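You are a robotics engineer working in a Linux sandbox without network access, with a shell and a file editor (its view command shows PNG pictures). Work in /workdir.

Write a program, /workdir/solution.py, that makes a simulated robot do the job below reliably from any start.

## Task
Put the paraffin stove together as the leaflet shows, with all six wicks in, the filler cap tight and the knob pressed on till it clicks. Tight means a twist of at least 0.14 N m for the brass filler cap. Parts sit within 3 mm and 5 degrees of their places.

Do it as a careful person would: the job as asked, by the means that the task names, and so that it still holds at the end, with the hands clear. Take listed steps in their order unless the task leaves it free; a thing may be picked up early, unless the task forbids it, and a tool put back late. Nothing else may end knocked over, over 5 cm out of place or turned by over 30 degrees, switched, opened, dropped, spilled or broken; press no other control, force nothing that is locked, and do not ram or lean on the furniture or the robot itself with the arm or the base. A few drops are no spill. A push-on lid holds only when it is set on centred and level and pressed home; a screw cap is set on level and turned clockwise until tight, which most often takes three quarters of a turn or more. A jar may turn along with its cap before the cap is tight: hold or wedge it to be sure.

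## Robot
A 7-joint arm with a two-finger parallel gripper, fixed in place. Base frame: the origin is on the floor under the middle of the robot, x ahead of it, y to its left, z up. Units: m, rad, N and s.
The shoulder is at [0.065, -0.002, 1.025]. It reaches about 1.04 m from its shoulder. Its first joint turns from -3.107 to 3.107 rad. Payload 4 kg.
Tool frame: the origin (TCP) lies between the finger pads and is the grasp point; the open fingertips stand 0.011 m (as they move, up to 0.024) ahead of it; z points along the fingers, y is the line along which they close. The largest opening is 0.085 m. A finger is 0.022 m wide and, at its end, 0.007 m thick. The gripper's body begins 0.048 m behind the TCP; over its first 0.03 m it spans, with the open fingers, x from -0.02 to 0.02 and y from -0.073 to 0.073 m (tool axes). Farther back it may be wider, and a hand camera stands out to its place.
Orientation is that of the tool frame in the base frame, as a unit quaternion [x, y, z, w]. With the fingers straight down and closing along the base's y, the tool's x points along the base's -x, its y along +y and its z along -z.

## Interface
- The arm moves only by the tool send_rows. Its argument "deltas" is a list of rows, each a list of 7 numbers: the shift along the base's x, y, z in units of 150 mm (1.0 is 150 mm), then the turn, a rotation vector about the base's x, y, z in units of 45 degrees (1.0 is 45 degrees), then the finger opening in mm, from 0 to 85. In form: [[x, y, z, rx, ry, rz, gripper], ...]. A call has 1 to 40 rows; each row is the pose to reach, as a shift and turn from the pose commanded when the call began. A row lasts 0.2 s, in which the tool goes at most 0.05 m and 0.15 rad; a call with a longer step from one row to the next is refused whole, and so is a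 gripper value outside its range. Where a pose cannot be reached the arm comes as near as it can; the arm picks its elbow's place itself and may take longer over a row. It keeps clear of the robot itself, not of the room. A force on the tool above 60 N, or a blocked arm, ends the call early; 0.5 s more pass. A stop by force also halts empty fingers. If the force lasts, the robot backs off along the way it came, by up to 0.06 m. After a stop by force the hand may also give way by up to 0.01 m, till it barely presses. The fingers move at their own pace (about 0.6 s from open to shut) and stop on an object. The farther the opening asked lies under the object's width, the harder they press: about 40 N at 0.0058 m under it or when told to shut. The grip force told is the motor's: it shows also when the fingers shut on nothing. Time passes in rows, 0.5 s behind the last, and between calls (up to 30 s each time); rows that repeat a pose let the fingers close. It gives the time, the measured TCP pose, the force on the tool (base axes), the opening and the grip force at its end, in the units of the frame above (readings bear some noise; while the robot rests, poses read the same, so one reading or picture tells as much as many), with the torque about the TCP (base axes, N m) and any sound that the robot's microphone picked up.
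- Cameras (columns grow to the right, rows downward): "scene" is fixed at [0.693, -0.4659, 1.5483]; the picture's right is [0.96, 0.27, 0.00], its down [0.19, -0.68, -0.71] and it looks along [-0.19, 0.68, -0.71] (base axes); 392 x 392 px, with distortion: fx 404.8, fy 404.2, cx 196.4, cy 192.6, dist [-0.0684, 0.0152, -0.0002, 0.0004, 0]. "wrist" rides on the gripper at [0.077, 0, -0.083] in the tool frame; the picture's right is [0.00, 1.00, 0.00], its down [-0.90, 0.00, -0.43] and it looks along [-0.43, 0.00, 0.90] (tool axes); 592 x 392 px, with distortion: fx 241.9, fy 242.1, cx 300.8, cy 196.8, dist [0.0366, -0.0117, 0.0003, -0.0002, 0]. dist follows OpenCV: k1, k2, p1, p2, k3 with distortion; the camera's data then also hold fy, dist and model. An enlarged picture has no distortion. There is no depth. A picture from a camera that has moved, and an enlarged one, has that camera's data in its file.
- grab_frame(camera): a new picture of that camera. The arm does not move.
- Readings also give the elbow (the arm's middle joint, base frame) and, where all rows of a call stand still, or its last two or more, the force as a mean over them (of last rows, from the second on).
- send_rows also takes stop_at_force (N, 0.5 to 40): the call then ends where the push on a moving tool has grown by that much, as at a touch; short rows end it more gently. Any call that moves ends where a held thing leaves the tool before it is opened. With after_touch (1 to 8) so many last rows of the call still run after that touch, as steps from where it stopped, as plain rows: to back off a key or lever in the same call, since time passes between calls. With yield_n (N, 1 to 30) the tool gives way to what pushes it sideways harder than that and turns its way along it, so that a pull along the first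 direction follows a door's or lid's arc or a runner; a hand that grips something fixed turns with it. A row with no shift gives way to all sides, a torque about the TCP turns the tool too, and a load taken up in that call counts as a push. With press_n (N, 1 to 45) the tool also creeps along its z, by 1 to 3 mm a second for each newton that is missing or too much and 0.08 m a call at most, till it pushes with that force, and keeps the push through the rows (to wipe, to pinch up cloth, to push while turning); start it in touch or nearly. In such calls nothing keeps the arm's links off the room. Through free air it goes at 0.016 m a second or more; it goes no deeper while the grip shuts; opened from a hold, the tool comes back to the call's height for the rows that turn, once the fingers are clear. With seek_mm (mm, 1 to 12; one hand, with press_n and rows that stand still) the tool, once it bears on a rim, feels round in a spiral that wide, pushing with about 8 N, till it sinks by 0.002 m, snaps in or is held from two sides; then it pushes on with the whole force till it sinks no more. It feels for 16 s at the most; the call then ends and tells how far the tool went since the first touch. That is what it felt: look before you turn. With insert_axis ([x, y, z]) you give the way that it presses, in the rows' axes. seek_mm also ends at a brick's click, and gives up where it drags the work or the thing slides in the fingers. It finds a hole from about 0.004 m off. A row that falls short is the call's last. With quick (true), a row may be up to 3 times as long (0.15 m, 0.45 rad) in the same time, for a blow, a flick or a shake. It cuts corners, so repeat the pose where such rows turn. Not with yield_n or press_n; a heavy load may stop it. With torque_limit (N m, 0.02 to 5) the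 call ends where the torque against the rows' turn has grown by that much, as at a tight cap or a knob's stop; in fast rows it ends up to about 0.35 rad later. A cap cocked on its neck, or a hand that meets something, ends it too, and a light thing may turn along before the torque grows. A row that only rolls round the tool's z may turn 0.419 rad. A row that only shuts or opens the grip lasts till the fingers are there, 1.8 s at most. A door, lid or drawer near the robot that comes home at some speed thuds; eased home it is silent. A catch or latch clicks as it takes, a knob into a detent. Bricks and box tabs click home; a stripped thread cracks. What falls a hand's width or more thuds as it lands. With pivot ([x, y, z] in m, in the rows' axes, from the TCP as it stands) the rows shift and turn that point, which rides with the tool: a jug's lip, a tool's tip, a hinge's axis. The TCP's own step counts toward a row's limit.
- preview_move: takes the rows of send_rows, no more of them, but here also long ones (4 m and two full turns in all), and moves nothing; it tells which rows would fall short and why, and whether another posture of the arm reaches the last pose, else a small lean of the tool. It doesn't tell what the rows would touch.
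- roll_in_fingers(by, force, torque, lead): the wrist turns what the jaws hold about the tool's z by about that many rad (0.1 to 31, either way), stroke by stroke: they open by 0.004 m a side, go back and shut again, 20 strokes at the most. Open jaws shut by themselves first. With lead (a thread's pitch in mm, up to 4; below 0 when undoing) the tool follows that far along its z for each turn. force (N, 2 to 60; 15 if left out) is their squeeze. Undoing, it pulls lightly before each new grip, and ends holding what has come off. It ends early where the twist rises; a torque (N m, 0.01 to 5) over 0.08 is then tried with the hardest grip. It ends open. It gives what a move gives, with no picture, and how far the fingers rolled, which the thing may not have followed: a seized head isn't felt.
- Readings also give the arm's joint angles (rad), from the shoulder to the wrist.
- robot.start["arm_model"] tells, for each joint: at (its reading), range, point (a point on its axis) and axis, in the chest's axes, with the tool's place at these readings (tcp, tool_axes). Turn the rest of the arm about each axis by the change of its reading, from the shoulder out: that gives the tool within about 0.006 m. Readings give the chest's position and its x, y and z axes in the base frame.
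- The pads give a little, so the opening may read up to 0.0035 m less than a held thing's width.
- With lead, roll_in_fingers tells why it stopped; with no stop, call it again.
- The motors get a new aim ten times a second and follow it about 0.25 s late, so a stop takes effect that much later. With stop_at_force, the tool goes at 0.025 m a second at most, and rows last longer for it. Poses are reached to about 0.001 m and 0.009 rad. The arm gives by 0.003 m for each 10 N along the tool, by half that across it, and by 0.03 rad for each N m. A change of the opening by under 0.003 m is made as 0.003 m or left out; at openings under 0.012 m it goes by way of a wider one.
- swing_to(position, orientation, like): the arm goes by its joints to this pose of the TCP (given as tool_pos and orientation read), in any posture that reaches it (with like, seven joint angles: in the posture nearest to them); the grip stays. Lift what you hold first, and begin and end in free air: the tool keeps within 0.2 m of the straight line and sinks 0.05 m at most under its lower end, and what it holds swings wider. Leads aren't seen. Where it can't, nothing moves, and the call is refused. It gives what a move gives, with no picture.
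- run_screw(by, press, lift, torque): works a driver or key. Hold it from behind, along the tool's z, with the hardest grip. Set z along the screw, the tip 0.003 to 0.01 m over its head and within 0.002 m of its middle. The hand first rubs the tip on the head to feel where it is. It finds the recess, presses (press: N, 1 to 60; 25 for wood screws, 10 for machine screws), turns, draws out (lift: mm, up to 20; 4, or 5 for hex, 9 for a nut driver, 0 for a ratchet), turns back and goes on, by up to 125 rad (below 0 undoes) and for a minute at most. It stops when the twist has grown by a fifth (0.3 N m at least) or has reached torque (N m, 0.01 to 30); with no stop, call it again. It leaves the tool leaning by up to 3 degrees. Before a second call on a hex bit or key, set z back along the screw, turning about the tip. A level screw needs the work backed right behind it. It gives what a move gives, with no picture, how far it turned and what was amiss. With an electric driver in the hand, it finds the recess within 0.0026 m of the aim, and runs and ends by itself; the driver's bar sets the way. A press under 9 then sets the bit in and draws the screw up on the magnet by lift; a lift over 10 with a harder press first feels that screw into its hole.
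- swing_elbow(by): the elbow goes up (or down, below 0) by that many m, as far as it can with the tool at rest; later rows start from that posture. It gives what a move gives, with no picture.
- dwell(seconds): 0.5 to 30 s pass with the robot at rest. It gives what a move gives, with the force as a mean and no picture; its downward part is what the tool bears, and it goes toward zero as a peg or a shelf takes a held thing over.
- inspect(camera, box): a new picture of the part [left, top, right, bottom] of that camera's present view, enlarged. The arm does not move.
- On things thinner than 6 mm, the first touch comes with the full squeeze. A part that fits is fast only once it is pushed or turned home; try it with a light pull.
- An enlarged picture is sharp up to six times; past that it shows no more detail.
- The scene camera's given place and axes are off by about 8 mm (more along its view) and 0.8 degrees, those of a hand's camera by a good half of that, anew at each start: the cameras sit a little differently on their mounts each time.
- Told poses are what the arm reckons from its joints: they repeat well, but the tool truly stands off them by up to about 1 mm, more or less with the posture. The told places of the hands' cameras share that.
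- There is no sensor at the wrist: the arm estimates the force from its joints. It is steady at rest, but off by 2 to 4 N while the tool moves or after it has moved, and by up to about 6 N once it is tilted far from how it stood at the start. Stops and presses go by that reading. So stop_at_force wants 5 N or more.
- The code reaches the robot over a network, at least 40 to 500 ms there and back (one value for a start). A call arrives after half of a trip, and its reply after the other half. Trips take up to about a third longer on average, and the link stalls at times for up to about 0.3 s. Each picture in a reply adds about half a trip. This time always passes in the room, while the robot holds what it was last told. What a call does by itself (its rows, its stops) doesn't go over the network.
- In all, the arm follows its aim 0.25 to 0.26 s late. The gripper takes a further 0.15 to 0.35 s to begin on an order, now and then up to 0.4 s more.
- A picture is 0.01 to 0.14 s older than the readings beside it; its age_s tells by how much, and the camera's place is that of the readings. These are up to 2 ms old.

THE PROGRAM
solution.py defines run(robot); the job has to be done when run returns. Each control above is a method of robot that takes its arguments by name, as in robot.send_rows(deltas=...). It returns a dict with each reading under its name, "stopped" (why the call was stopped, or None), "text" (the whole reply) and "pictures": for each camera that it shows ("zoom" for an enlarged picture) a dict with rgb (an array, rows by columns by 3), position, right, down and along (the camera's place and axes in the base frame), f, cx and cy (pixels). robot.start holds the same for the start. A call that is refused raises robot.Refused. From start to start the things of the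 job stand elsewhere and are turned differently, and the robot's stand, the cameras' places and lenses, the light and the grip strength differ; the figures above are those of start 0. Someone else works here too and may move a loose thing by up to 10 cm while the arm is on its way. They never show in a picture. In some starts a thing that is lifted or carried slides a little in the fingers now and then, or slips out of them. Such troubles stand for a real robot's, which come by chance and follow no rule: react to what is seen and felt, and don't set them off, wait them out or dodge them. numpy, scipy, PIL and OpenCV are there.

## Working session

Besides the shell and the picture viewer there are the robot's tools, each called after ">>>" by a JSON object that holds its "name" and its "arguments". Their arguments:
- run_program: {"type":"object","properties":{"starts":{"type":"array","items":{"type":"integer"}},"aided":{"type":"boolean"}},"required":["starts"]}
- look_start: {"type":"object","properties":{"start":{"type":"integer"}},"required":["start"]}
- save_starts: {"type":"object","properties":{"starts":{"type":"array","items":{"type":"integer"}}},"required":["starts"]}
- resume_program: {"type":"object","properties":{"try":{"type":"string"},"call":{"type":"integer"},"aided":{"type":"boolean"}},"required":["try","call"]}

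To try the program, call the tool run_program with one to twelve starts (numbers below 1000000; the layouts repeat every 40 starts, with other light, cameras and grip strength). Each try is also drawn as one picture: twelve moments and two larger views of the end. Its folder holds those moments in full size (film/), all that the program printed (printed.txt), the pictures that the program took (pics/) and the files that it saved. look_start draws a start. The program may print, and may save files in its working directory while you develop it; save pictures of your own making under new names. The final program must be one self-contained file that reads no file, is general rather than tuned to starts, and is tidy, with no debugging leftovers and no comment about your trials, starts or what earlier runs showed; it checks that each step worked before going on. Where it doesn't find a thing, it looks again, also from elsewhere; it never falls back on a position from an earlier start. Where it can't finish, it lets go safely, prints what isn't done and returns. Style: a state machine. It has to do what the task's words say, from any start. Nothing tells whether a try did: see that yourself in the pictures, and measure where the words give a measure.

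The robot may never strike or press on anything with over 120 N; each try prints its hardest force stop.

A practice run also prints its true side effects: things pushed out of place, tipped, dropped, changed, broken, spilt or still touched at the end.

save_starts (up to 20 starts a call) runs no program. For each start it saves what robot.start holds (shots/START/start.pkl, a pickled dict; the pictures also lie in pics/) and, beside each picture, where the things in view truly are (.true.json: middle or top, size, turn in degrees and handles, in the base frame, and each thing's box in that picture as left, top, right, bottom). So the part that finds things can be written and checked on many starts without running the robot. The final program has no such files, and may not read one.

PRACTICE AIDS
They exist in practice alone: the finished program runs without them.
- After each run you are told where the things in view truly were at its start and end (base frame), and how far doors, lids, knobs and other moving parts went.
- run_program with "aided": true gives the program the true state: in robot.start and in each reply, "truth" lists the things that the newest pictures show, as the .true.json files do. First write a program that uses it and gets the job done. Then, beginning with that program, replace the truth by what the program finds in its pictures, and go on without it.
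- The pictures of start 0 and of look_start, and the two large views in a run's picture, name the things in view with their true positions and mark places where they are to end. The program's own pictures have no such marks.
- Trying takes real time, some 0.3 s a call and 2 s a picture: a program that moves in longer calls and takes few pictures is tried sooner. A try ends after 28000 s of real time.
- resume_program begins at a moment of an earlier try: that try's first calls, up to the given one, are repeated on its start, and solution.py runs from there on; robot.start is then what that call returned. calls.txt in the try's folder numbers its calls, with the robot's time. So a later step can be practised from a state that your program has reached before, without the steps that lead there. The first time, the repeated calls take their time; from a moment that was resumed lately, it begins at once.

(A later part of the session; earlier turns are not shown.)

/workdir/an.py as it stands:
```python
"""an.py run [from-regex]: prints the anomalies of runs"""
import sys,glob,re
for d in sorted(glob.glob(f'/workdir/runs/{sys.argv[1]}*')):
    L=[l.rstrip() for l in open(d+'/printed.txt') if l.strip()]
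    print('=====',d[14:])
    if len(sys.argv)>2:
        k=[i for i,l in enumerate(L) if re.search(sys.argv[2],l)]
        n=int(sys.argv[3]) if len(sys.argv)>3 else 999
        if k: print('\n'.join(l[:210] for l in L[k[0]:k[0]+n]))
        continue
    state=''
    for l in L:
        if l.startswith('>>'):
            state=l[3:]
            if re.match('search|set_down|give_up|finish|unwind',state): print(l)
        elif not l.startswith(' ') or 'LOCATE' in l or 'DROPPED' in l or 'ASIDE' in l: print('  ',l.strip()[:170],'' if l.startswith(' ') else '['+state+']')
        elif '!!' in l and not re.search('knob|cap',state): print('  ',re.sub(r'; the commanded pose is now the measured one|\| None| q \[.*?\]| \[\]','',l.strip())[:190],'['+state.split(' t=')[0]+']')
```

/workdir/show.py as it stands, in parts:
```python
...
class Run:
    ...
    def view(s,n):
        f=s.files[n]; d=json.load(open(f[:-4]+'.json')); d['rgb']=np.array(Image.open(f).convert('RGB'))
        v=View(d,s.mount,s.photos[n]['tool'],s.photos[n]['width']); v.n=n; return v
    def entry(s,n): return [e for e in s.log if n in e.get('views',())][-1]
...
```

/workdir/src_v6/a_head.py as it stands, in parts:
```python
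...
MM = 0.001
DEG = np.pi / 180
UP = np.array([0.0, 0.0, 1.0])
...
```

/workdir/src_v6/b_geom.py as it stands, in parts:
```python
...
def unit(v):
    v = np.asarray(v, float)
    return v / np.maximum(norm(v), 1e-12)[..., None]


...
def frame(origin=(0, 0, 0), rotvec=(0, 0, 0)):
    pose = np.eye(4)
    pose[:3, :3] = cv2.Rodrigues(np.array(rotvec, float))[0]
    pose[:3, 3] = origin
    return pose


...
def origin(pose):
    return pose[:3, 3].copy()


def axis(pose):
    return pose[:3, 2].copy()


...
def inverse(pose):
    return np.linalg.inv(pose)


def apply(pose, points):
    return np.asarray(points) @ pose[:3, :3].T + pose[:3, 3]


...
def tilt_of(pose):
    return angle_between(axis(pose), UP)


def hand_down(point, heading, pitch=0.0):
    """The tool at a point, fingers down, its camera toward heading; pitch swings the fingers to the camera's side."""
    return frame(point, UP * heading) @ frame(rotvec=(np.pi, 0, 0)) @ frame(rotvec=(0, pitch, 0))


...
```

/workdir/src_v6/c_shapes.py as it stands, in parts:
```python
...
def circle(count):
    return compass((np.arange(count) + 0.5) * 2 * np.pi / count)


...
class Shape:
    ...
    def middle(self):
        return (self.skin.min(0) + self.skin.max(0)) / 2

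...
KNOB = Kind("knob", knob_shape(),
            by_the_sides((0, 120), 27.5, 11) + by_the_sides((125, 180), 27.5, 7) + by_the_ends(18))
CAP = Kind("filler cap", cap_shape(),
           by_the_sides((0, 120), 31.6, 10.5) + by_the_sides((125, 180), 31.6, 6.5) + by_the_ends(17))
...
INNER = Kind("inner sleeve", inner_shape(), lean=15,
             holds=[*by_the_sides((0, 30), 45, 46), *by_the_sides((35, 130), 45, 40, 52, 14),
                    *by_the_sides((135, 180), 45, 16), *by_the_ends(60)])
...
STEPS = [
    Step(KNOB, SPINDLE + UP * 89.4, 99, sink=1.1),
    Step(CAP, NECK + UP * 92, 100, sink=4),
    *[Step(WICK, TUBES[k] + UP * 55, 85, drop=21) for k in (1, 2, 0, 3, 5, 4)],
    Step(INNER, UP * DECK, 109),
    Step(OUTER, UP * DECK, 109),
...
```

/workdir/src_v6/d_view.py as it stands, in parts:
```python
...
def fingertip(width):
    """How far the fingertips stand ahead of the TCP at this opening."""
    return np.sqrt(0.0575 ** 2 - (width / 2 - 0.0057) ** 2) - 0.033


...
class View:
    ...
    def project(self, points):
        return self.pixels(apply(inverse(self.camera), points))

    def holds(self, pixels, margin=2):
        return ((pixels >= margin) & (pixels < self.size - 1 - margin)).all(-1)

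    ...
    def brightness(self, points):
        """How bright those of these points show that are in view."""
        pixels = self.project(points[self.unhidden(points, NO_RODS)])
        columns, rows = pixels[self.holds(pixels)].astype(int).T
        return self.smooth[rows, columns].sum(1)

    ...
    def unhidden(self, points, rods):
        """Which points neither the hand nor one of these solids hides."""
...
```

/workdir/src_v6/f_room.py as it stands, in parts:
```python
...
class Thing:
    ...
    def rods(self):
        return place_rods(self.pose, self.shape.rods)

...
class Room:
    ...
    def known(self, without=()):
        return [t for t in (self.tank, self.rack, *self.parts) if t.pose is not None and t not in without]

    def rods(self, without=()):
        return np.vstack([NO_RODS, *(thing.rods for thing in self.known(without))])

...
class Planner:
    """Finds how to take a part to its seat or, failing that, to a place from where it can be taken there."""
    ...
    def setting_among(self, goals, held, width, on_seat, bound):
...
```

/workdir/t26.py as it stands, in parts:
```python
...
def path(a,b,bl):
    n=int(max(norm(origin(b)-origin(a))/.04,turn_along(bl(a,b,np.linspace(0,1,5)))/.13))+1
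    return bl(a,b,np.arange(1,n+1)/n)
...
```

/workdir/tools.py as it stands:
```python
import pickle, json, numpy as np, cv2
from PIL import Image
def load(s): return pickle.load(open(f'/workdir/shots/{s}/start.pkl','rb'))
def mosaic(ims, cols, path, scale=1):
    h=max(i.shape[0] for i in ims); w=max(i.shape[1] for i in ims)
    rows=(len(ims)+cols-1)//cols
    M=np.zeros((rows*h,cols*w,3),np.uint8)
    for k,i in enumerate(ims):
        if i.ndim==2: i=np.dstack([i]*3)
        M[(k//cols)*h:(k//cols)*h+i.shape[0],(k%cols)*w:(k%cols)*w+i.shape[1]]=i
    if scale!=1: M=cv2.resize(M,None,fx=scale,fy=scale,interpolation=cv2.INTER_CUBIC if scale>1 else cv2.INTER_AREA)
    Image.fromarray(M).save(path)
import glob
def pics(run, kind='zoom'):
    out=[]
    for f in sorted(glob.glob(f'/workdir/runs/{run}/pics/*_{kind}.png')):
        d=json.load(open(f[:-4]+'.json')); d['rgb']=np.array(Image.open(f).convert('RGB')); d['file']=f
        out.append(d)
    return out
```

View /workdir/tmp/show.png

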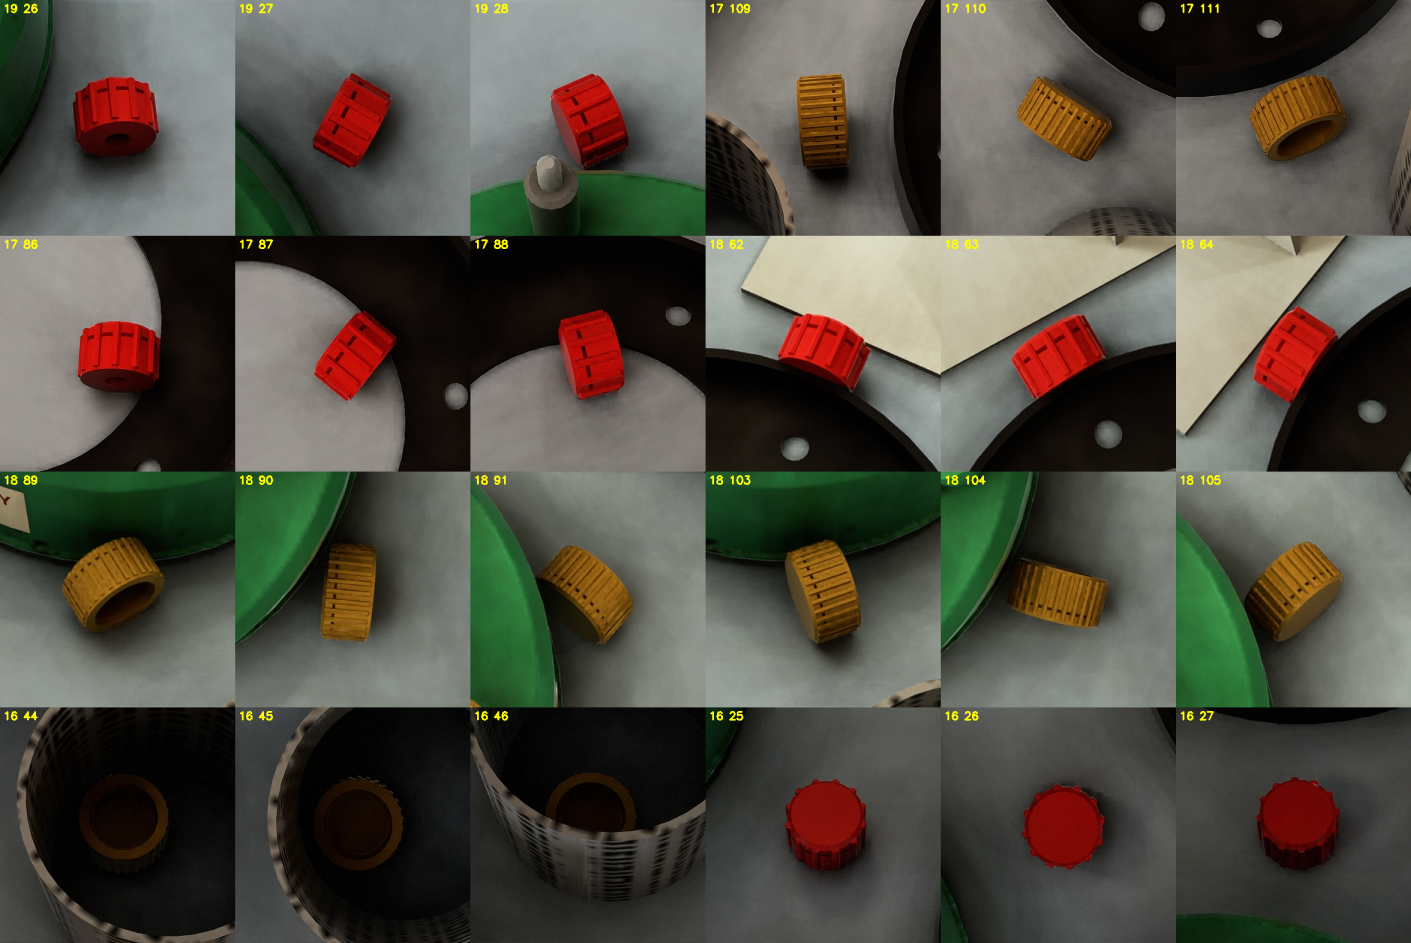

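```bash
cd /workdir; cat dev.py | head -40; cat > t47.py <<'E'
"""end cues of knob, cap, inner"""
from show import *
import glob
ims=[]
for d in sorted(glob.glob('runs/0[12]*')):
    if not os.path.exists(d+'/log.pkl') or int(d[5:8])<18: continue
    try: R=Run(d[5:])
    except Exception as x: continue
    for e in R.log:
        if e['what']!='confirm': continue
        room,part=R.room(e['snap'])
        if part.kind not in (KNOB,CAP,INNER) or e['result'][0]<.55: continue
        pose=e['result'][2]; views=[R.view(n) for n in e['views']]; shape=part.shape
        rad=shape.rods[0,8]; H=2*shape.middle[2]; rods=room.rods(without=[part])
        out=[]
        for z,sign in ((0,-1),(H,1)):
            pts=apply(pose,np.vstack([circle(12)*r+UP*z for r in np.linspace(.05,.88,8)*rad]))
            for v in views:
                c=unit(origin(v.camera)-pts.mean(0))@axis(pose)*sign
                if c>.15:
                    p=pts[v.unhidden(pts,rods)]; b=v.brightness(p)
                    if len(b)>40: out.append('%s c%.2f n%d %.2f'%('foot' if sign<0 else 'top',c,len(b),np.percentile(b,12)/np.percentile(b,88)))
        print(d[5:],e['views'][0],part.kind.name,'%.2f'%e['result'][0],'t%.0f'%(tilt_of(pose)/DEG),' | '.join(out))
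E
python t47.py
```

```text
import sys,glob,time; sys.path.insert(0,'/workdir')
for f in sorted(glob.glob('/workdir/src/*.py')): exec(compile(open(f).read(),f,'exec'))
from tools import *
np.set_printoptions(precision=2,suppress=True,linewidth=170)
def mkview(d,mount):
    T=np.eye(4); T[:3,:3]=d['R']; T[:3,3]=d['p']
    return View(d,mount,T,d['w'])
def draw(v,items,s=1,blockers=NO_RODS,im=None):
    if im is None: im=cv2.resize(v.rgb,None,fx=s,fy=s,interpolation=cv2.INTER_CUBIC)
    for shape,pose in items:
        local=v.edges_of(shape,pose,blockers).local
        for u in v.pixels(local):
            if abs(u).max()<5000: cv2.circle(im,tuple(int(a) for a in np.round((u+.5)*s-.5)),1,(255,0,255),-1)
    return imTraceback (most recent call last):
  File "/workdir/t47.py", line 6, in <module>
    if not os.path.exists(d+'/log.pkl') or int(d[5:8])<18: continue
           ^^
NameError: name 'os' is not defined. Did you forget to import 'os'?
```

```bash
cd /workdir; sed -i 's/^import glob/import glob,os/' t47.py; python t47.py 2>&1 | tail -50
```

```text
026_start16 25 knob 0.79 t0 top c0.88 n96 0.94 | top c1.00 n96 0.94 | top c0.88 n96 0.96
026_start16 44 filler cap 0.67 t180 foot c0.94 n96 0.37 | foot c1.00 n96 0.61 | foot c0.94 n75 0.24
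026_start16 54 filler cap 0.85 t180 foot c0.94 n96 0.16 | foot c1.00 n96 0.24 | foot c0.94 n96 0.19
026_start16 259 inner sleeve 0.78 t0 top c0.87 n96 0.91 | top c1.00 n96 0.92 | top c0.86 n96 0.92
026_start17 86 knob 0.81 t90 foot c0.31 n96 0.41
026_start17 109 filler cap 0.73 t90 top c0.40 n96 0.33
026_start17 452 inner sleeve 0.86 t0 top c0.86 n96 0.95 | top c1.00 n96 0.96 | top c0.86 n96 0.97
026_start18 62 knob 0.71 t84 foot c0.33 n58 0.17
026_start18 89 filler cap 0.75 t90 foot c0.40 n96 0.15 | top c0.24 n96 0.37
026_start18 96 filler cap 0.75 t90 top c0.31 n89 0.59
026_start18 103 filler cap 0.60 t97 foot c0.25 n96 0.82 | foot c0.34 n96 0.82
026_start18 127 filler cap 0.77 t180 foot c0.87 n96 0.14 | foot c1.00 n96 0.24 | foot c0.87 n96 0.23
026_start18 695 inner sleeve 0.71 t90 foot c0.38 n96 0.14
026_start19 26 knob 0.75 t90 foot c0.17 n96 0.78 | top c0.44 n96 0.47
026_start19 104 filler cap 0.77 t3 top c0.99 n96 0.87 | top c0.88 n96 0.89
026_start19 340 inner sleeve 0.76 t87 foot c0.31 n96 0.15
```

```bash
cd /workdir; cat > t48.py <<'E'
"""notch cue"""
from show import *
np.set_printoptions(linewidth=250)
for a in '026_start17:86 026_start17:109 026_start18:62 026_start18:89 026_start18:96 026_start18:103 026_start19:26'.split():
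    r,n=a.split(':'); R=Run(r); e=R.entry(int(n)); room,part=R.room(e['snap'])
    pose=e['result'][2]; views=[R.view(n) for n in e['views']]; shape=part.shape
    rad=shape.rods[0,8]; H=2*shape.middle[2]; rods=room.rods(without=[part])
    print(a,part.kind.name)
    for v in views:
        out=circle(240); out=out[(out@pose[:3,:3].T)@unit(origin(v.camera)-origin(pose))>.6]
        prof=[v.brightness(apply(pose,out*(rad-.3*MM)+UP*z)) for z in np.arange(1.5*MM,H-1.4*MM,.5*MM)]
        prof=np.array(prof); base=np.median(prof,0)
        print('  ',' '.join('%3.0f'%(100*np.mean(p<.6*base)) for p in prof))
E
python t48.py
```

```text
026_start17:86 knob
     0   0   0   0   0   0   0   0   0   0   0   0   0   0   0   0   0   0   0   0   0  25  50  25   7   0   0   0   0   0   0
     0   0   0   0   0   0   0   0   0   0   0   0   0   0   0   0   0   0   0   0   0  42  55  28   0   0   0   0   0   0   0
     0   0   0   0   0   0   0   0   0   0   0   0   0   0   0   0   0   0   0   0   0  21  56  51   0   0   0   0   0   0   0
026_start17:109 filler cap
     0   0   7  24  20   0   0   0   0   0   0   0   0   0   0   0   0   0   0   0   0   0   0   0   0   0   0   0   9
     0   0   0   1  15  27   3   0   0   0   0   0   0   0   0   0   0   0   0   0   0   0   0   0   0   0   0   0   0
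     0   0   0   0  22   5   0   0   0   0   0   0   0   0   0   0   0   0   0   0   0   0   0   0   0   0   0   0   0
026_start18:62 knob
     0   0   0   0   0   0   0   0   0   0   0   0   0   0   0   0   0   0   0   4  49  31   0   0   0   0   0   0   0   0   0
     0   0   0   0   0   0   0   0   0   0   0   0   0   0   0   0   0   0   0   4  54  39   0   0   0   0   0   0   0   0   0
     0   0   0   0   0   0   0   0   0   0   0   0   0   0   0   0   0   0   0  43  44   3   0   0   0   0   0   0   0   0  21
026_start18:89 filler cap
     0   0   0   0   0   0   0   0   0   0   0   0   0   0   0   0   0   0   0   0   0   0  23  17   3   0   0   2   2
     0   0   0   0   0   0   0   0   0   0   0   0   0   0   0   0   0   0   0   0   0   0  38  32   8   3   3   6  17
     0   0   0   0   0   0   0   0   0   0   0   0   0   0   0   0   0   0   0   0   0  15  37  16   0   0   0   1  40
026_start18:96 filler cap
     0   0   0   0   0   0   0   0   0   0   0   0   0   0   0   0   0   0   0   0  20  34   3   0   0   0   0   0   4
     0   0   0   0   0   0   0   0   0   0   0   0   0   0   0   0   0   1   4   3   4  13  28  14   7   8  11  10  15
     0   0   0   0   0   0   0   0   0   0   0   0   0   2   2   5   5   8   6   8   8  39  23   8   5   5   8   6  23
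026_start18:103 filler cap
     1   3  28  36  12   0   0   0   0   0   0   0   0   0   0   0   0   0   0   0   0   0   0   0   0   0   0   0   0
     0   3  25  11   0   0   0   0   0   0   0   0   0   0   0   0   0   0   0   0   0   0   0   0   0   0   0   0  10
     0   4  25   4   0   0   0   0   0   0   0   0   0   0   0   0   0   0   0   0   0   0   0   0   0   3   3   1   0
026_start19:26 knob
     0   0   0  21  54  48   0   0   0   0   0   0   0   0   0   0   0   0   0   0   0   0   0   0   0   0   0  17   0   0  38
     0   0   0   0  44  45  25   0   0   0   0   0   0   0   0   0   0   0   0   0   0   0   0   0   0   0   0   0   0   0   0
     0   0   0   0  43  44  24   0   0   0   0   0   0   0   0   0   0   0   0   0   0   0   0   0   0   0   0   0   0   4   3
```

```bash
cd /workdir; python an.py 026_start19 'confirm v \[418' 95 | grep -v measure_stove | cut -c1-190
```

```text
===== 026_start19
      confirm v [418, 419, 420] LOCATE leg score 0.72 size 296 (590.4 255.7 6.0) tilt 88.7 dir -84 yaw 5.7 | T-e [-0.5 -0.6  0.2] tilt 89 yaw 5.0
>> approach leg t=2706 cpu=806 call=1133
      grip cost 12.35 (45, 1, 0, 3) rel -99 pitch -44 roll -15 crowd 0.1 open 7 (590.4 255.7 6.0) tilt 88.7 dir -84 yaw 5.7
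      measure_loose v [421] score 0.76 (590.5 255.3 6.0) tilt 88.7 dir -84 yaw 5.5 | T-e [-0.3 -0.1  0.2] tilt 89 yaw 5.0
      measure_loose v [422] score 0.76 (590.6 255.2 6.1) tilt 88.7 dir -84 yaw 5.5 | T-e [-0.4  0.   0.2] tilt 89 yaw 5.0
>> take_hold leg t=2721 cpu=813 call=1138
>> carry leg t=2726 cpu=813 call=1141
      setting cost 6.52 seat rel -78 pitch 45 roll -0 (542.9 442.6 55.0) tilt 0.0 dir 148 yaw 131.5
      measure_held v [423] 0.38/20 0.64/37 0.64/37  change [-7.5 -1.4  1.2] 6.6deg w 12.2 | T-e [2.8 1.2 0. ] tilt 29 yaw -17.0
>> carry leg t=2736 cpu=815 call=1144
      setting cost 6.78 seat rel -83 pitch 47 roll -4 (542.9 442.6 62.0) tilt 0.0 dir -46 yaw 131.5
      measure_held v [424] 0.37/19 0.65/38 0.69/35  change [-7.8 -1.4  1.2] 6.7deg w 12.2 | T-e [ 2.9  1.5 -0.2] tilt 30 yaw -17.0
>> line_up leg t=2742 cpu=816 call=1147
      measure_held v [425] 0.45/25 0.63/38 0.68/40  change [-6.6  1.3 -0.7] 7.2deg w 12.2 | T-e [ 2.5  0.7 -0.3] tilt 4 yaw -15.0
      measure_held v [428] 0.39/21 0.70/42 0.68/41  change [-7.8  2.5 -0.8] 8.7deg w 12.2 | T-e [3.4 0.3 0.5] tilt 4 yaw -15.0
      measure_held v [431] 0.35/18 0.64/37 0.62/37  change [-6.7 -1.  -0.6] 7.1deg w 12.2 | T-e [ 2.6  1.8 -0.3] tilt 4 yaw -15.0
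      measure_held v [434] 0.36/19 0.68/40 0.66/39  change [-7.6  0.5 -0.7] 7.4deg w 12.2 | T-e [ 2.9  1.3 -0.2] tilt 4 yaw -15.0
      measure_held v [437] 0.34/18 0.61/36 0.65/39  change [-6.9 -0.8 -0.7] 7.8deg w 12.2 | T-e [ 3.1  1.3 -0.1] tilt 4 yaw -15.0
      measure_held v [440] 0.39/21 0.66/39 0.67/40  change [-7.6  1.5 -0.8] 7.8deg w 12.2 | T-e [2.8 0.3 0.9] tilt 4 yaw -16.0
>> lower leg t=2763 cpu=823 call=1171
   !! stopped in row 4: TOUCH | None | F [ 1.  -1.7  0.9] w 12.2 tcp [525.6 456.4 940.7] q [ 1.3  1.   0.3  0.9  0.6  1.4 -1.9] []
   !! stopped in row 4: TOUCH | None | F [ 0.9 -2.4 -0.2] w 12.2 tcp [526.5 456.1 940.7] q [ 1.3  1.   0.3  0.9  0.6  1.4 -1.9] []
>> line_up leg t=2767 cpu=823 call=1174
      measure_held v [443] 0.37/19 0.63/37 0.66/36  change [-7.2  0.3 -0.8] 8.2deg w 12.2 | T-e [2.2 0.7 0.5] tilt 3 yaw -17.0
>> lower leg t=2767 cpu=824 call=1177
   !! stopped in row 4: TOUCH | None | F [ 0.4 -1.9  0.9] w 12.2 tcp [525.8 456.5 940.6] q [ 1.3  1.   0.3  0.9  0.6  1.4 -1.9] []
   !! stopped in row 4: TOUCH | None | F [ 1.1 -2.7  0.6] w 12.2 tcp [525.9 456.6 940.4] q [ 1.3  1.   0.3  0.9  0.6  1.4 -1.9] []
>> line_up leg t=2772 cpu=824 call=1180
      measure_held v [446] 0.36/19 0.68/41 0.71/44  change [-8.7  0.8 -0.9] 8.5deg w 11.8 | T-e [3.1 1.6 0.8] tilt 3 yaw -18.0
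      measure_held v [449] 0.34/17 0.69/41 0.67/41  change [-8.7  2.3 -1.1] 8.8deg w 11.8 | T-e [2.5 0.5 0.9] tilt 4 yaw -18.0
      measure_held v [452] 0.35/18 0.65/38 0.69/42  change [-5.4 -0.1 -0.8] 8.1deg w 11.8 | T-e [ 1.4  1.3 -0.2] tilt 4 yaw -18.0
      measure_held v [455] 0.39/21 0.69/42 0.70/42  change [-7.6  2.2 -0.8] 7.8deg w 11.8 | T-e [2.1 0.3 0.9] tilt 2 yaw -18.0
      measure_held v [458] 0.39/21 0.69/42 0.70/43  change [-8.5  3.7 -1.1] 8.3deg w 11.8 | T-e [2.2 0.4 0.8] tilt 3 yaw -18.0
      measure_held v [461] 0.40/22 0.63/37 0.68/41  change [-7.4 -0.5 -0.8] 7.2deg w 11.8 | T-e [2.3 1.6 0. ] tilt 3 yaw -19.0
>> lower leg t=2788 cpu=830 call=1204
   !! stopped in row 5: TOUCH | None | F [ 3.1 -1.7 -1. ] w 11.8 tcp [525.7 456.6 940.7] q [ 1.3  1.   0.3  0.9  0.6  1.4 -1.9] []
   !! stopped in row 4: TOUCH | None | F [ 2.8 -1.  -1.7] w 11.8 tcp [525.7 457.3 940.7] q [ 1.3  1.   0.3  0.9  0.6  1.4 -1.9] []
>> carry leg t=2791 cpu=830 call=1207
      setting cost 13.59 ASIDE rel -82 pitch -42 roll -25 (501.6 266.8 5.7) tilt 88.7 dir -60 yaw -154.8
      measure_held v [464] 0.37/19 0.52/30 0.62/37  change [-1.9  2.  -0.4] 6.4deg w 11.8 | T-e [-0.   1.7  0.5] tilt 2 yaw -20.0
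>> carry leg t=2796 cpu=832 call=1209
      setting cost 13.59 ASIDE rel -79 pitch -42 roll -24 (501.6 266.8 5.7) tilt 88.7 dir -60 yaw -154.8
      measure_held v [465] 0.39/21 0.48/27 0.69/42 SLID change [-6.4  3.   1.3] 11.1deg w 11.8 | T-e [ 1.3  0.9 -1. ] tilt 2 yaw -21.0
>> set_down leg t=2804 cpu=834 call=1212
   !! stopped in row 16: TOUCH | None | F [ 1.4  1.4 -0.3] w 11.8 tcp [553.  162.4 769. ] q [-0.3  1.1 -0.3  1.6 -0.7  0.9 -0.2] []
>> approach leg t=2820 cpu=834 call=1216
      grip cost 8.35 (45, 1, 0, 2) rel -76 pitch -45 roll 0 crowd 0.1 open 14 (499.6 263.6 8.8) tilt 90.0 dir -58 yaw -147.9
      measure_loose v [466] score 0.70 (502.3 265.8 8.8) tilt 90.0 dir -60 yaw -149.5 | T-e [-0.7  0.5 -1.3] tilt 89 yaw 29.0
      measure_loose v [467] score 0.70 (502.0 266.4 8.8) tilt 90.0 dir -60 yaw -149.5 | T-e [-0.4 -0.1 -1.4] tilt 89 yaw 29.0
>> take_hold leg t=2830 cpu=841 call=1220
>> carry leg t=2835 cpu=841 call=1223
      setting cost 6.67 seat rel 90 pitch 45 roll 0 (543.1 442.0 55.0) tilt 0.0 dir 121 yaw -48.3
      measure_held v [468] 0.74/45 0.62/37 0.75/45  change [-0.2  3.   0.4] 2.0deg w 11.8 | T-e [-0.5 -0.8 -0.6] tilt 9 yaw 166.0
>> line_up leg t=2856 cpu=843 call=1229
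      measure_held v [469] 0.62/37 0.62/37 0.76/45  change [-1.  -0.8 -0.2] 1.5deg w 11.8 | T-e [-0.6  0.2 -0.2] tilt 12 yaw 176.0
      measure_held v [472] 0.37/19 0.64/37 0.67/42  change [-5.7 -1.5  0.2] 3.7deg w 11.8 | T-e [ 2.7  0.4 -0.2] tilt 2 yaw 177.0
      measure_held v [475] 0.65/39 0.67/40 0.66/41  change [-1.  -0.9 -0.1] 1.3deg w 11.8 | T-e [ 0.   0.7 -0.1] tilt 3 yaw 177.0
      measure_held v [478] 0.69/42 0.68/42 0.75/45  change [ 0.4 -1.8 -0.1] 1.5deg w 11.8 | T-e [-1.3  1.5 -0.6] tilt 2 yaw 177.0
      measure_held v [481] 0.73/45 0.66/40 0.70/43  change [-0.5  3.   0.2] 2.0deg w 11.8 | T-e [-0.4 -1.2 -0.7] tilt 2 yaw 177.0
      measure_held v [484] 0.69/42 0.67/42 0.77/46  change [-1.5  0.6  0.1] 1.3deg w 11.8 | T-e [ 0.5  0.1 -0.1] tilt 0 yaw 177.0
>> lower leg t=2879 cpu=850 call=1254
>> let_go leg t=2881 cpu=850 call=1255
      measure_seated v [487] 0.69/43 0.68/44 score 0.69 off [-0.8  0.9  0. ] tilt 0.1 yaw -0.0 | T-e [ 0.2 -1.8 -0.5] tilt 0 yaw 177.0
>> choose_part leg t=2884 cpu=850 call=1258
>> approach leg t=2884 cpu=850 call=1258
      grip cost 0.42 (15, 0, 0, 0) rel 5 pitch 15 roll 0 crowd 0.0 open 14 (248.8 512.4 5.0) tilt 0.0 dir 0 yaw 134.9
      measure_loose v [488] score 0.77 (250.2 511.5 5.0) tilt 0.0 dir 0 yaw 134.9 | T-e [-1.5 -0.2 -0.6] tilt 0 yaw -45.0
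      measure_loose v [489] score 0.78 (250.3 511.5 5.0) tilt 0.0 dir 0 yaw 134.9 | T-e [-1.6 -0.2 -0.6] tilt 0 yaw -45.0
>> take_hold leg t=2892 cpu=851 call=1263
>> carry leg t=2897 cpu=851 call=1266
      setting cost 0.39 seat rel -55 pitch 15 roll 0 (404.3 415.8 55.0) tilt 0.0 dir 152 yaw 55.9
      measure_held v [490] 0.70/47 0.70/46 0.71/48  change [-0.5  0.8  0. ] 0.8deg w 17.5 | T-e [-1.6  0.8 -0.4] tilt 2 yaw -85.0
   !!  | thud | F [ 1.5 -0.3 -1.1] w 31.9 tcp [ 400.   416.1 1105.7] q [ 1.5  0.5  0.9  1.2 -0.2  1.5 -0.8] []
   DROPPED on purpose at [ 400.1  416.3 1105.3]
carry: dropped on purpose
>> recover leg t=2907 cpu=853 call=1271
```

```bash
cd /workdir; cat > t49.py <<'E'
"""cost of seating a leg that is held by its shaft"""
from show import *
import dev
dev.STEEPEST=71*DEG
for run in [f'021_start{k}' for k in range(9)]+[f'025_start{k}' for k in range(9,14)]:
    try: R=Run(run)
    except Exception as x: continue
    row=[]
    for done in (11,12,13):
        E=[e for e in R.log if e['what']=='approach' and e['snap']['done']==done]
        if not E: continue
        room,part=R.room(E[0]['snap']); P=Planner(room,part,STEPS[done],[],0); t=''
        for z in (105,75):
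            for lean in (45,55,60,70,-45):
                own=frame((0,0,z*MM))@hand_down((0,0,0),0,lean*DEG)@frame(UP*(2*MM-fingertip(.012)))
                c=P.setting_among(P.seats,inverse(own),.012,True,40)[0]; t+='%3.0f'%c
            t+=' ,'
        row.append(t)
    print(run[4:].ljust(8),'|'.join(row))
E
python t49.py
```

```text
start0     6  9  9 11 14 , 12 14 17 23 18 ,|  1  1  1  2  6 ,  1  1  1  3  6 ,|  1  1  1  1  6 ,  1  1  1  2  6 ,
start1     9 10 10 12 14 , 13 14 18 23 18 ,|  1  1  1  2  6 ,  1  1  1  3  6 ,|  1  1  1  2  6 ,  1  1  2  2  6 ,
start3     6  6  6  6 11 , 13 12 10  7 18 ,|  2  2  2  3  6 ,  2  2  3  3  6 ,|  2  2  3  3  6 ,  2  3  3  3  6 ,
start4     7  9  9 11 13 , 13 14 13 16 18 ,|  1  2  2  3  6 ,  2  2  2  3  6 ,|  1  2  2  2  6 ,  2  2  2  3  6 ,
start5     5  5  6  6 11 , 12 11  9  6 18 ,|  1  2  2  3  6 ,  2  2  2  3  6 ,|  1  2  2  2  6 ,  2  2  2  3  6 ,
start6     5  5  6  6 11 , 12 12  9  6 18 ,|  1  2  2  3  6 ,  2  2  2  3  6 ,|  1  2  2  2  6 ,  2  2  2  3  6 ,
start7     4  4  4  4 10 , 13 10  8  5 18 ,|  1  2  2  2  6 ,  1  2  2  3  6 ,|  1  1  1  2  6 ,  1  1  1  2  6 ,
start8   
start9     8  9  9 11 14 , 12 12 11 11 18 ,|  1  2  2  2  6 ,  1  2  2  3  6 ,|  1  1  2  2  6 ,  1  2  2  2  6 ,
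start10    9 10 11 12 15 , 13 15 18 23 19 ,|  1  1  1  2  6 ,  1  1  1  2  6 ,|  1  1  1  2  6 ,  1  1  1  2  6 ,
start11    6  9 10 12 14 , 13 15 17 23 18 ,|  1  1  1  2  6 ,  1  2  2  2  6 ,|  1  2  2  5  6 ,  2  8 12 28  8 ,
start12    8  9 10 12 14 , 12 14 16 20 18 ,|  1  2  2  2  6 ,  1  2  2  2  6 ,|  1  2  2  2  6 ,  2  2  2  2  6 ,
start13    7  8  7  6 13 , 13 12 10 18 18 ,|  1  2  2  2  6 ,  2  2  2  3  6 ,|  1  2  2  2  6 ,  1  2  2  2  6 ,
```

```bash
cd /workdir; python an.py 026_start17 'confirm v \[204' 32 | cut -c1-200; cat t34.py
```

```text
===== 026_start17
      confirm v [204, 205, 206] LOCATE wick score 0.74 size 118 (381.5 413.8 5.0) tilt 90.0 dir -41 yaw 49.4 | T-e [ 0.1  0.9 -0.5] tilt 90 yaw 49.0
>> approach wick t=1347 cpu=311 call=576
      grip cost 23.68 (-75, 1, 0, 2) rel 92 pitch 15 roll 0 crowd 6.5 open 14 (381.5 413.8 5.0) tilt 90.0 dir -41 yaw 49.4
      measure_loose v [207] score 0.70 (381.5 414.2 5.0) tilt 90.0 dir -41 yaw 49.3 | T-e [ 0.1  0.6 -0.5] tilt 90 yaw 49.0
      measure_loose v [208] score 0.69 (381.6 414.4 5.0) tilt 90.0 dir -41 yaw 49.2 | T-e [ 0.1  0.3 -0.6] tilt 90 yaw 49.0
>> take_hold wick t=1362 cpu=313 call=581
>> carry wick t=1368 cpu=313 call=584
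      setting cost 10.91 ASIDE rel -77 pitch 15 roll 0 (225.2 511.5 5.0) tilt 90.0 dir 180 yaw 62.1
      measure_held v [209] 0.63/18 0.69/22 0.69/22  change [ 0.   0.1 -0.1] 0.2deg w 9.5 | T-e [ 0.1  0.  -0.6] tilt 90 yaw 50.0
>> set_down wick t=1384 cpu=316 call=588
   !! stopped in row 8: TOUCH | None | F [0.6 0.6 1.6] w 9.5 tcp [179.9 512.2 785.3] q [ 1.7  0.8  0.4  1.6 -0.   0.7 -1.4] []
   !! stopped in row 3: TOUCH | None | F [-0.5  0.1  0.3] w 9.5 tcp [179.6 512.1 785.3] q [ 1.7  0.8  0.4  1.6 -0.   0.7 -1.4] []
set_down: the wick met something on its way down
>> recover wick t=1388 cpu=316 call=590
>> carry wick t=1390 cpu=316 call=591
      setting cost 11.40 ASIDE rel -107 pitch 15 roll -0 (221.6 498.1 4.7) tilt 90.0 dir 150 yaw 29.9
      measure_held v [210] 0.64/18 0.68/21 0.59/20  change [ 0.   1.  -0.2] 1.1deg w 9.5 | T-e [-0.9  0.5  0.1] tilt 90 yaw -89.0
>> set_down wick t=1398 cpu=318 call=595
   !! stopped in row 8: TOUCH | None | F [ 0.1 -0.3  2.1] w 9.5 tcp [181.6 521.4 785.2] q [ 1.5  0.9  0.1  1.4  0.2  1.  -2.1] []
   !! stopped in row 3: TOUCH | None | F [-1.  -0.3  2.5] w 9.5 tcp [181.5 521.6 785.2] q [ 1.5  0.9  0.1  1.4  0.2  1.  -2.1] []
set_down: the wick met something on its way down
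>> recover wick t=1402 cpu=318 call=597
>> carry wick t=1404 cpu=318 call=598
      setting cost 11.86 ASIDE rel 62 pitch 15 roll 0 (721.9 4.8 4.9) tilt 90.0 dir -120 yaw 146.4
      measure_held v [211] 0.61/17 0.68/20 0.68/23  change [ 0.2  1.  -0.1] 1.1deg w 9.5
>> set_down wick t=1422 cpu=321 call=603
   !! stopped in row 12: TOUCH | None | F [0.  0.6 2. ] w 9.5 tcp [699.  -34.9 768. ] q [-0.3  1.  -0.2  1.2 -0.1  0.8  1.3] []
>> approach wick t=1430 cpu=321 call=607
      grip cost 3.76 (45, 2, 0, 2) rel -116 pitch -45 roll 0 crowd 0.2 open 14 (721.7 4.5 5.0) tilt 90.1 dir -120 yaw -127.4
      measure_loose v [212] score 0.78 (723.0 5.1 5.0) tilt 90.1 dir -121 yaw -128.2
      measure_loose v [213] score 0.75 (723.3 5.6 5.1) tilt 90.1 dir -121 yaw -128.2
>> take_hold wick t=1444 cpu=324 call=612
from t29 import *
name,R,e=next(cases([sys.argv[1]])); room,part=R.room(e['snap']); P=Planner(room,part,STEPS[e['snap']['done']],[],0); g=P.ground
im=np.dstack([np.clip((g.heights-room.table)*2500,0,255),np.clip(g.clearances*2000,0,255),g.on_table*120]).astype(np.uint8)
for c,s in P.free_spots(14): cv2.circle(im,tuple(int(x) for x in g._cells(s)[::-1]),3,(255,255,255),-1); print('%.1f'%c,end=' ')
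cv2.circle(im,tuple(int(x) for x in g._cells(SHOULDER)[::-1]),8,(255,255,0),-1)
for r in room.clutter: cv2.circle(im,tuple(int(x) for x in g._cells(r[:3])[::-1]),1,(255,0,255) if r[6]>.01 else (90,90,90),-1)
Image.fromarray(im).resize((846,846)).save('tmp/show.png')
```

```bash
cd /workdir; cat > t50.py <<'E'
from show import *
R=Run('026_start17'); e=R.entry(209); room,part=R.room(e['snap'])
for t in room.known(): print(t.kind.name,(t.middle*1e3).round(),end=' | ')
ims=[]
for n in range(0,24):
    v=R.view(n); p=v.project(np.array([[.18,.512,room.table],[.225,.511,room.table]]))
    if v.holds(p,30).all():
        im=v.rgb.copy()
        for q in p: cv2.circle(im,tuple(int(x) for x in q),4,(255,0,255),1)
        for r in room.clutter:
            q=v.project(r[:3]); cv2.circle(im,tuple(int(x) for x in q),1,(0,255,255) if r[6]>.01 else (0,0,255),-1)
        cv2.putText(im,str(n),(5,20),0,.6,(255,255,0),2); ims.append(im)
mosaic(ims[:4],2,'tmp/show.png',1)
E
python t50.py
```

```text
tank [547. 322. 790.] | rack [310. 399. 751.] | knob [627. 300. 838.] | wick [266. 473. 772.] | wick [235. 442. 772.] | wick [579. 330. 822.] | wick [294. 384. 772.] | wick [264. 412. 772.] | wick [402. 397. 746.] | inner sleeve [635.  21. 770.] | outer sleeve [584. 125. 775.] | chimney [425. 487. 788.] | leg [385. 355. 819.] | leg [355. 385. 819.] | leg [325. 414. 819.] | top ring [778. 127. 749.] | pan support [237. 637. 756.] | 
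```

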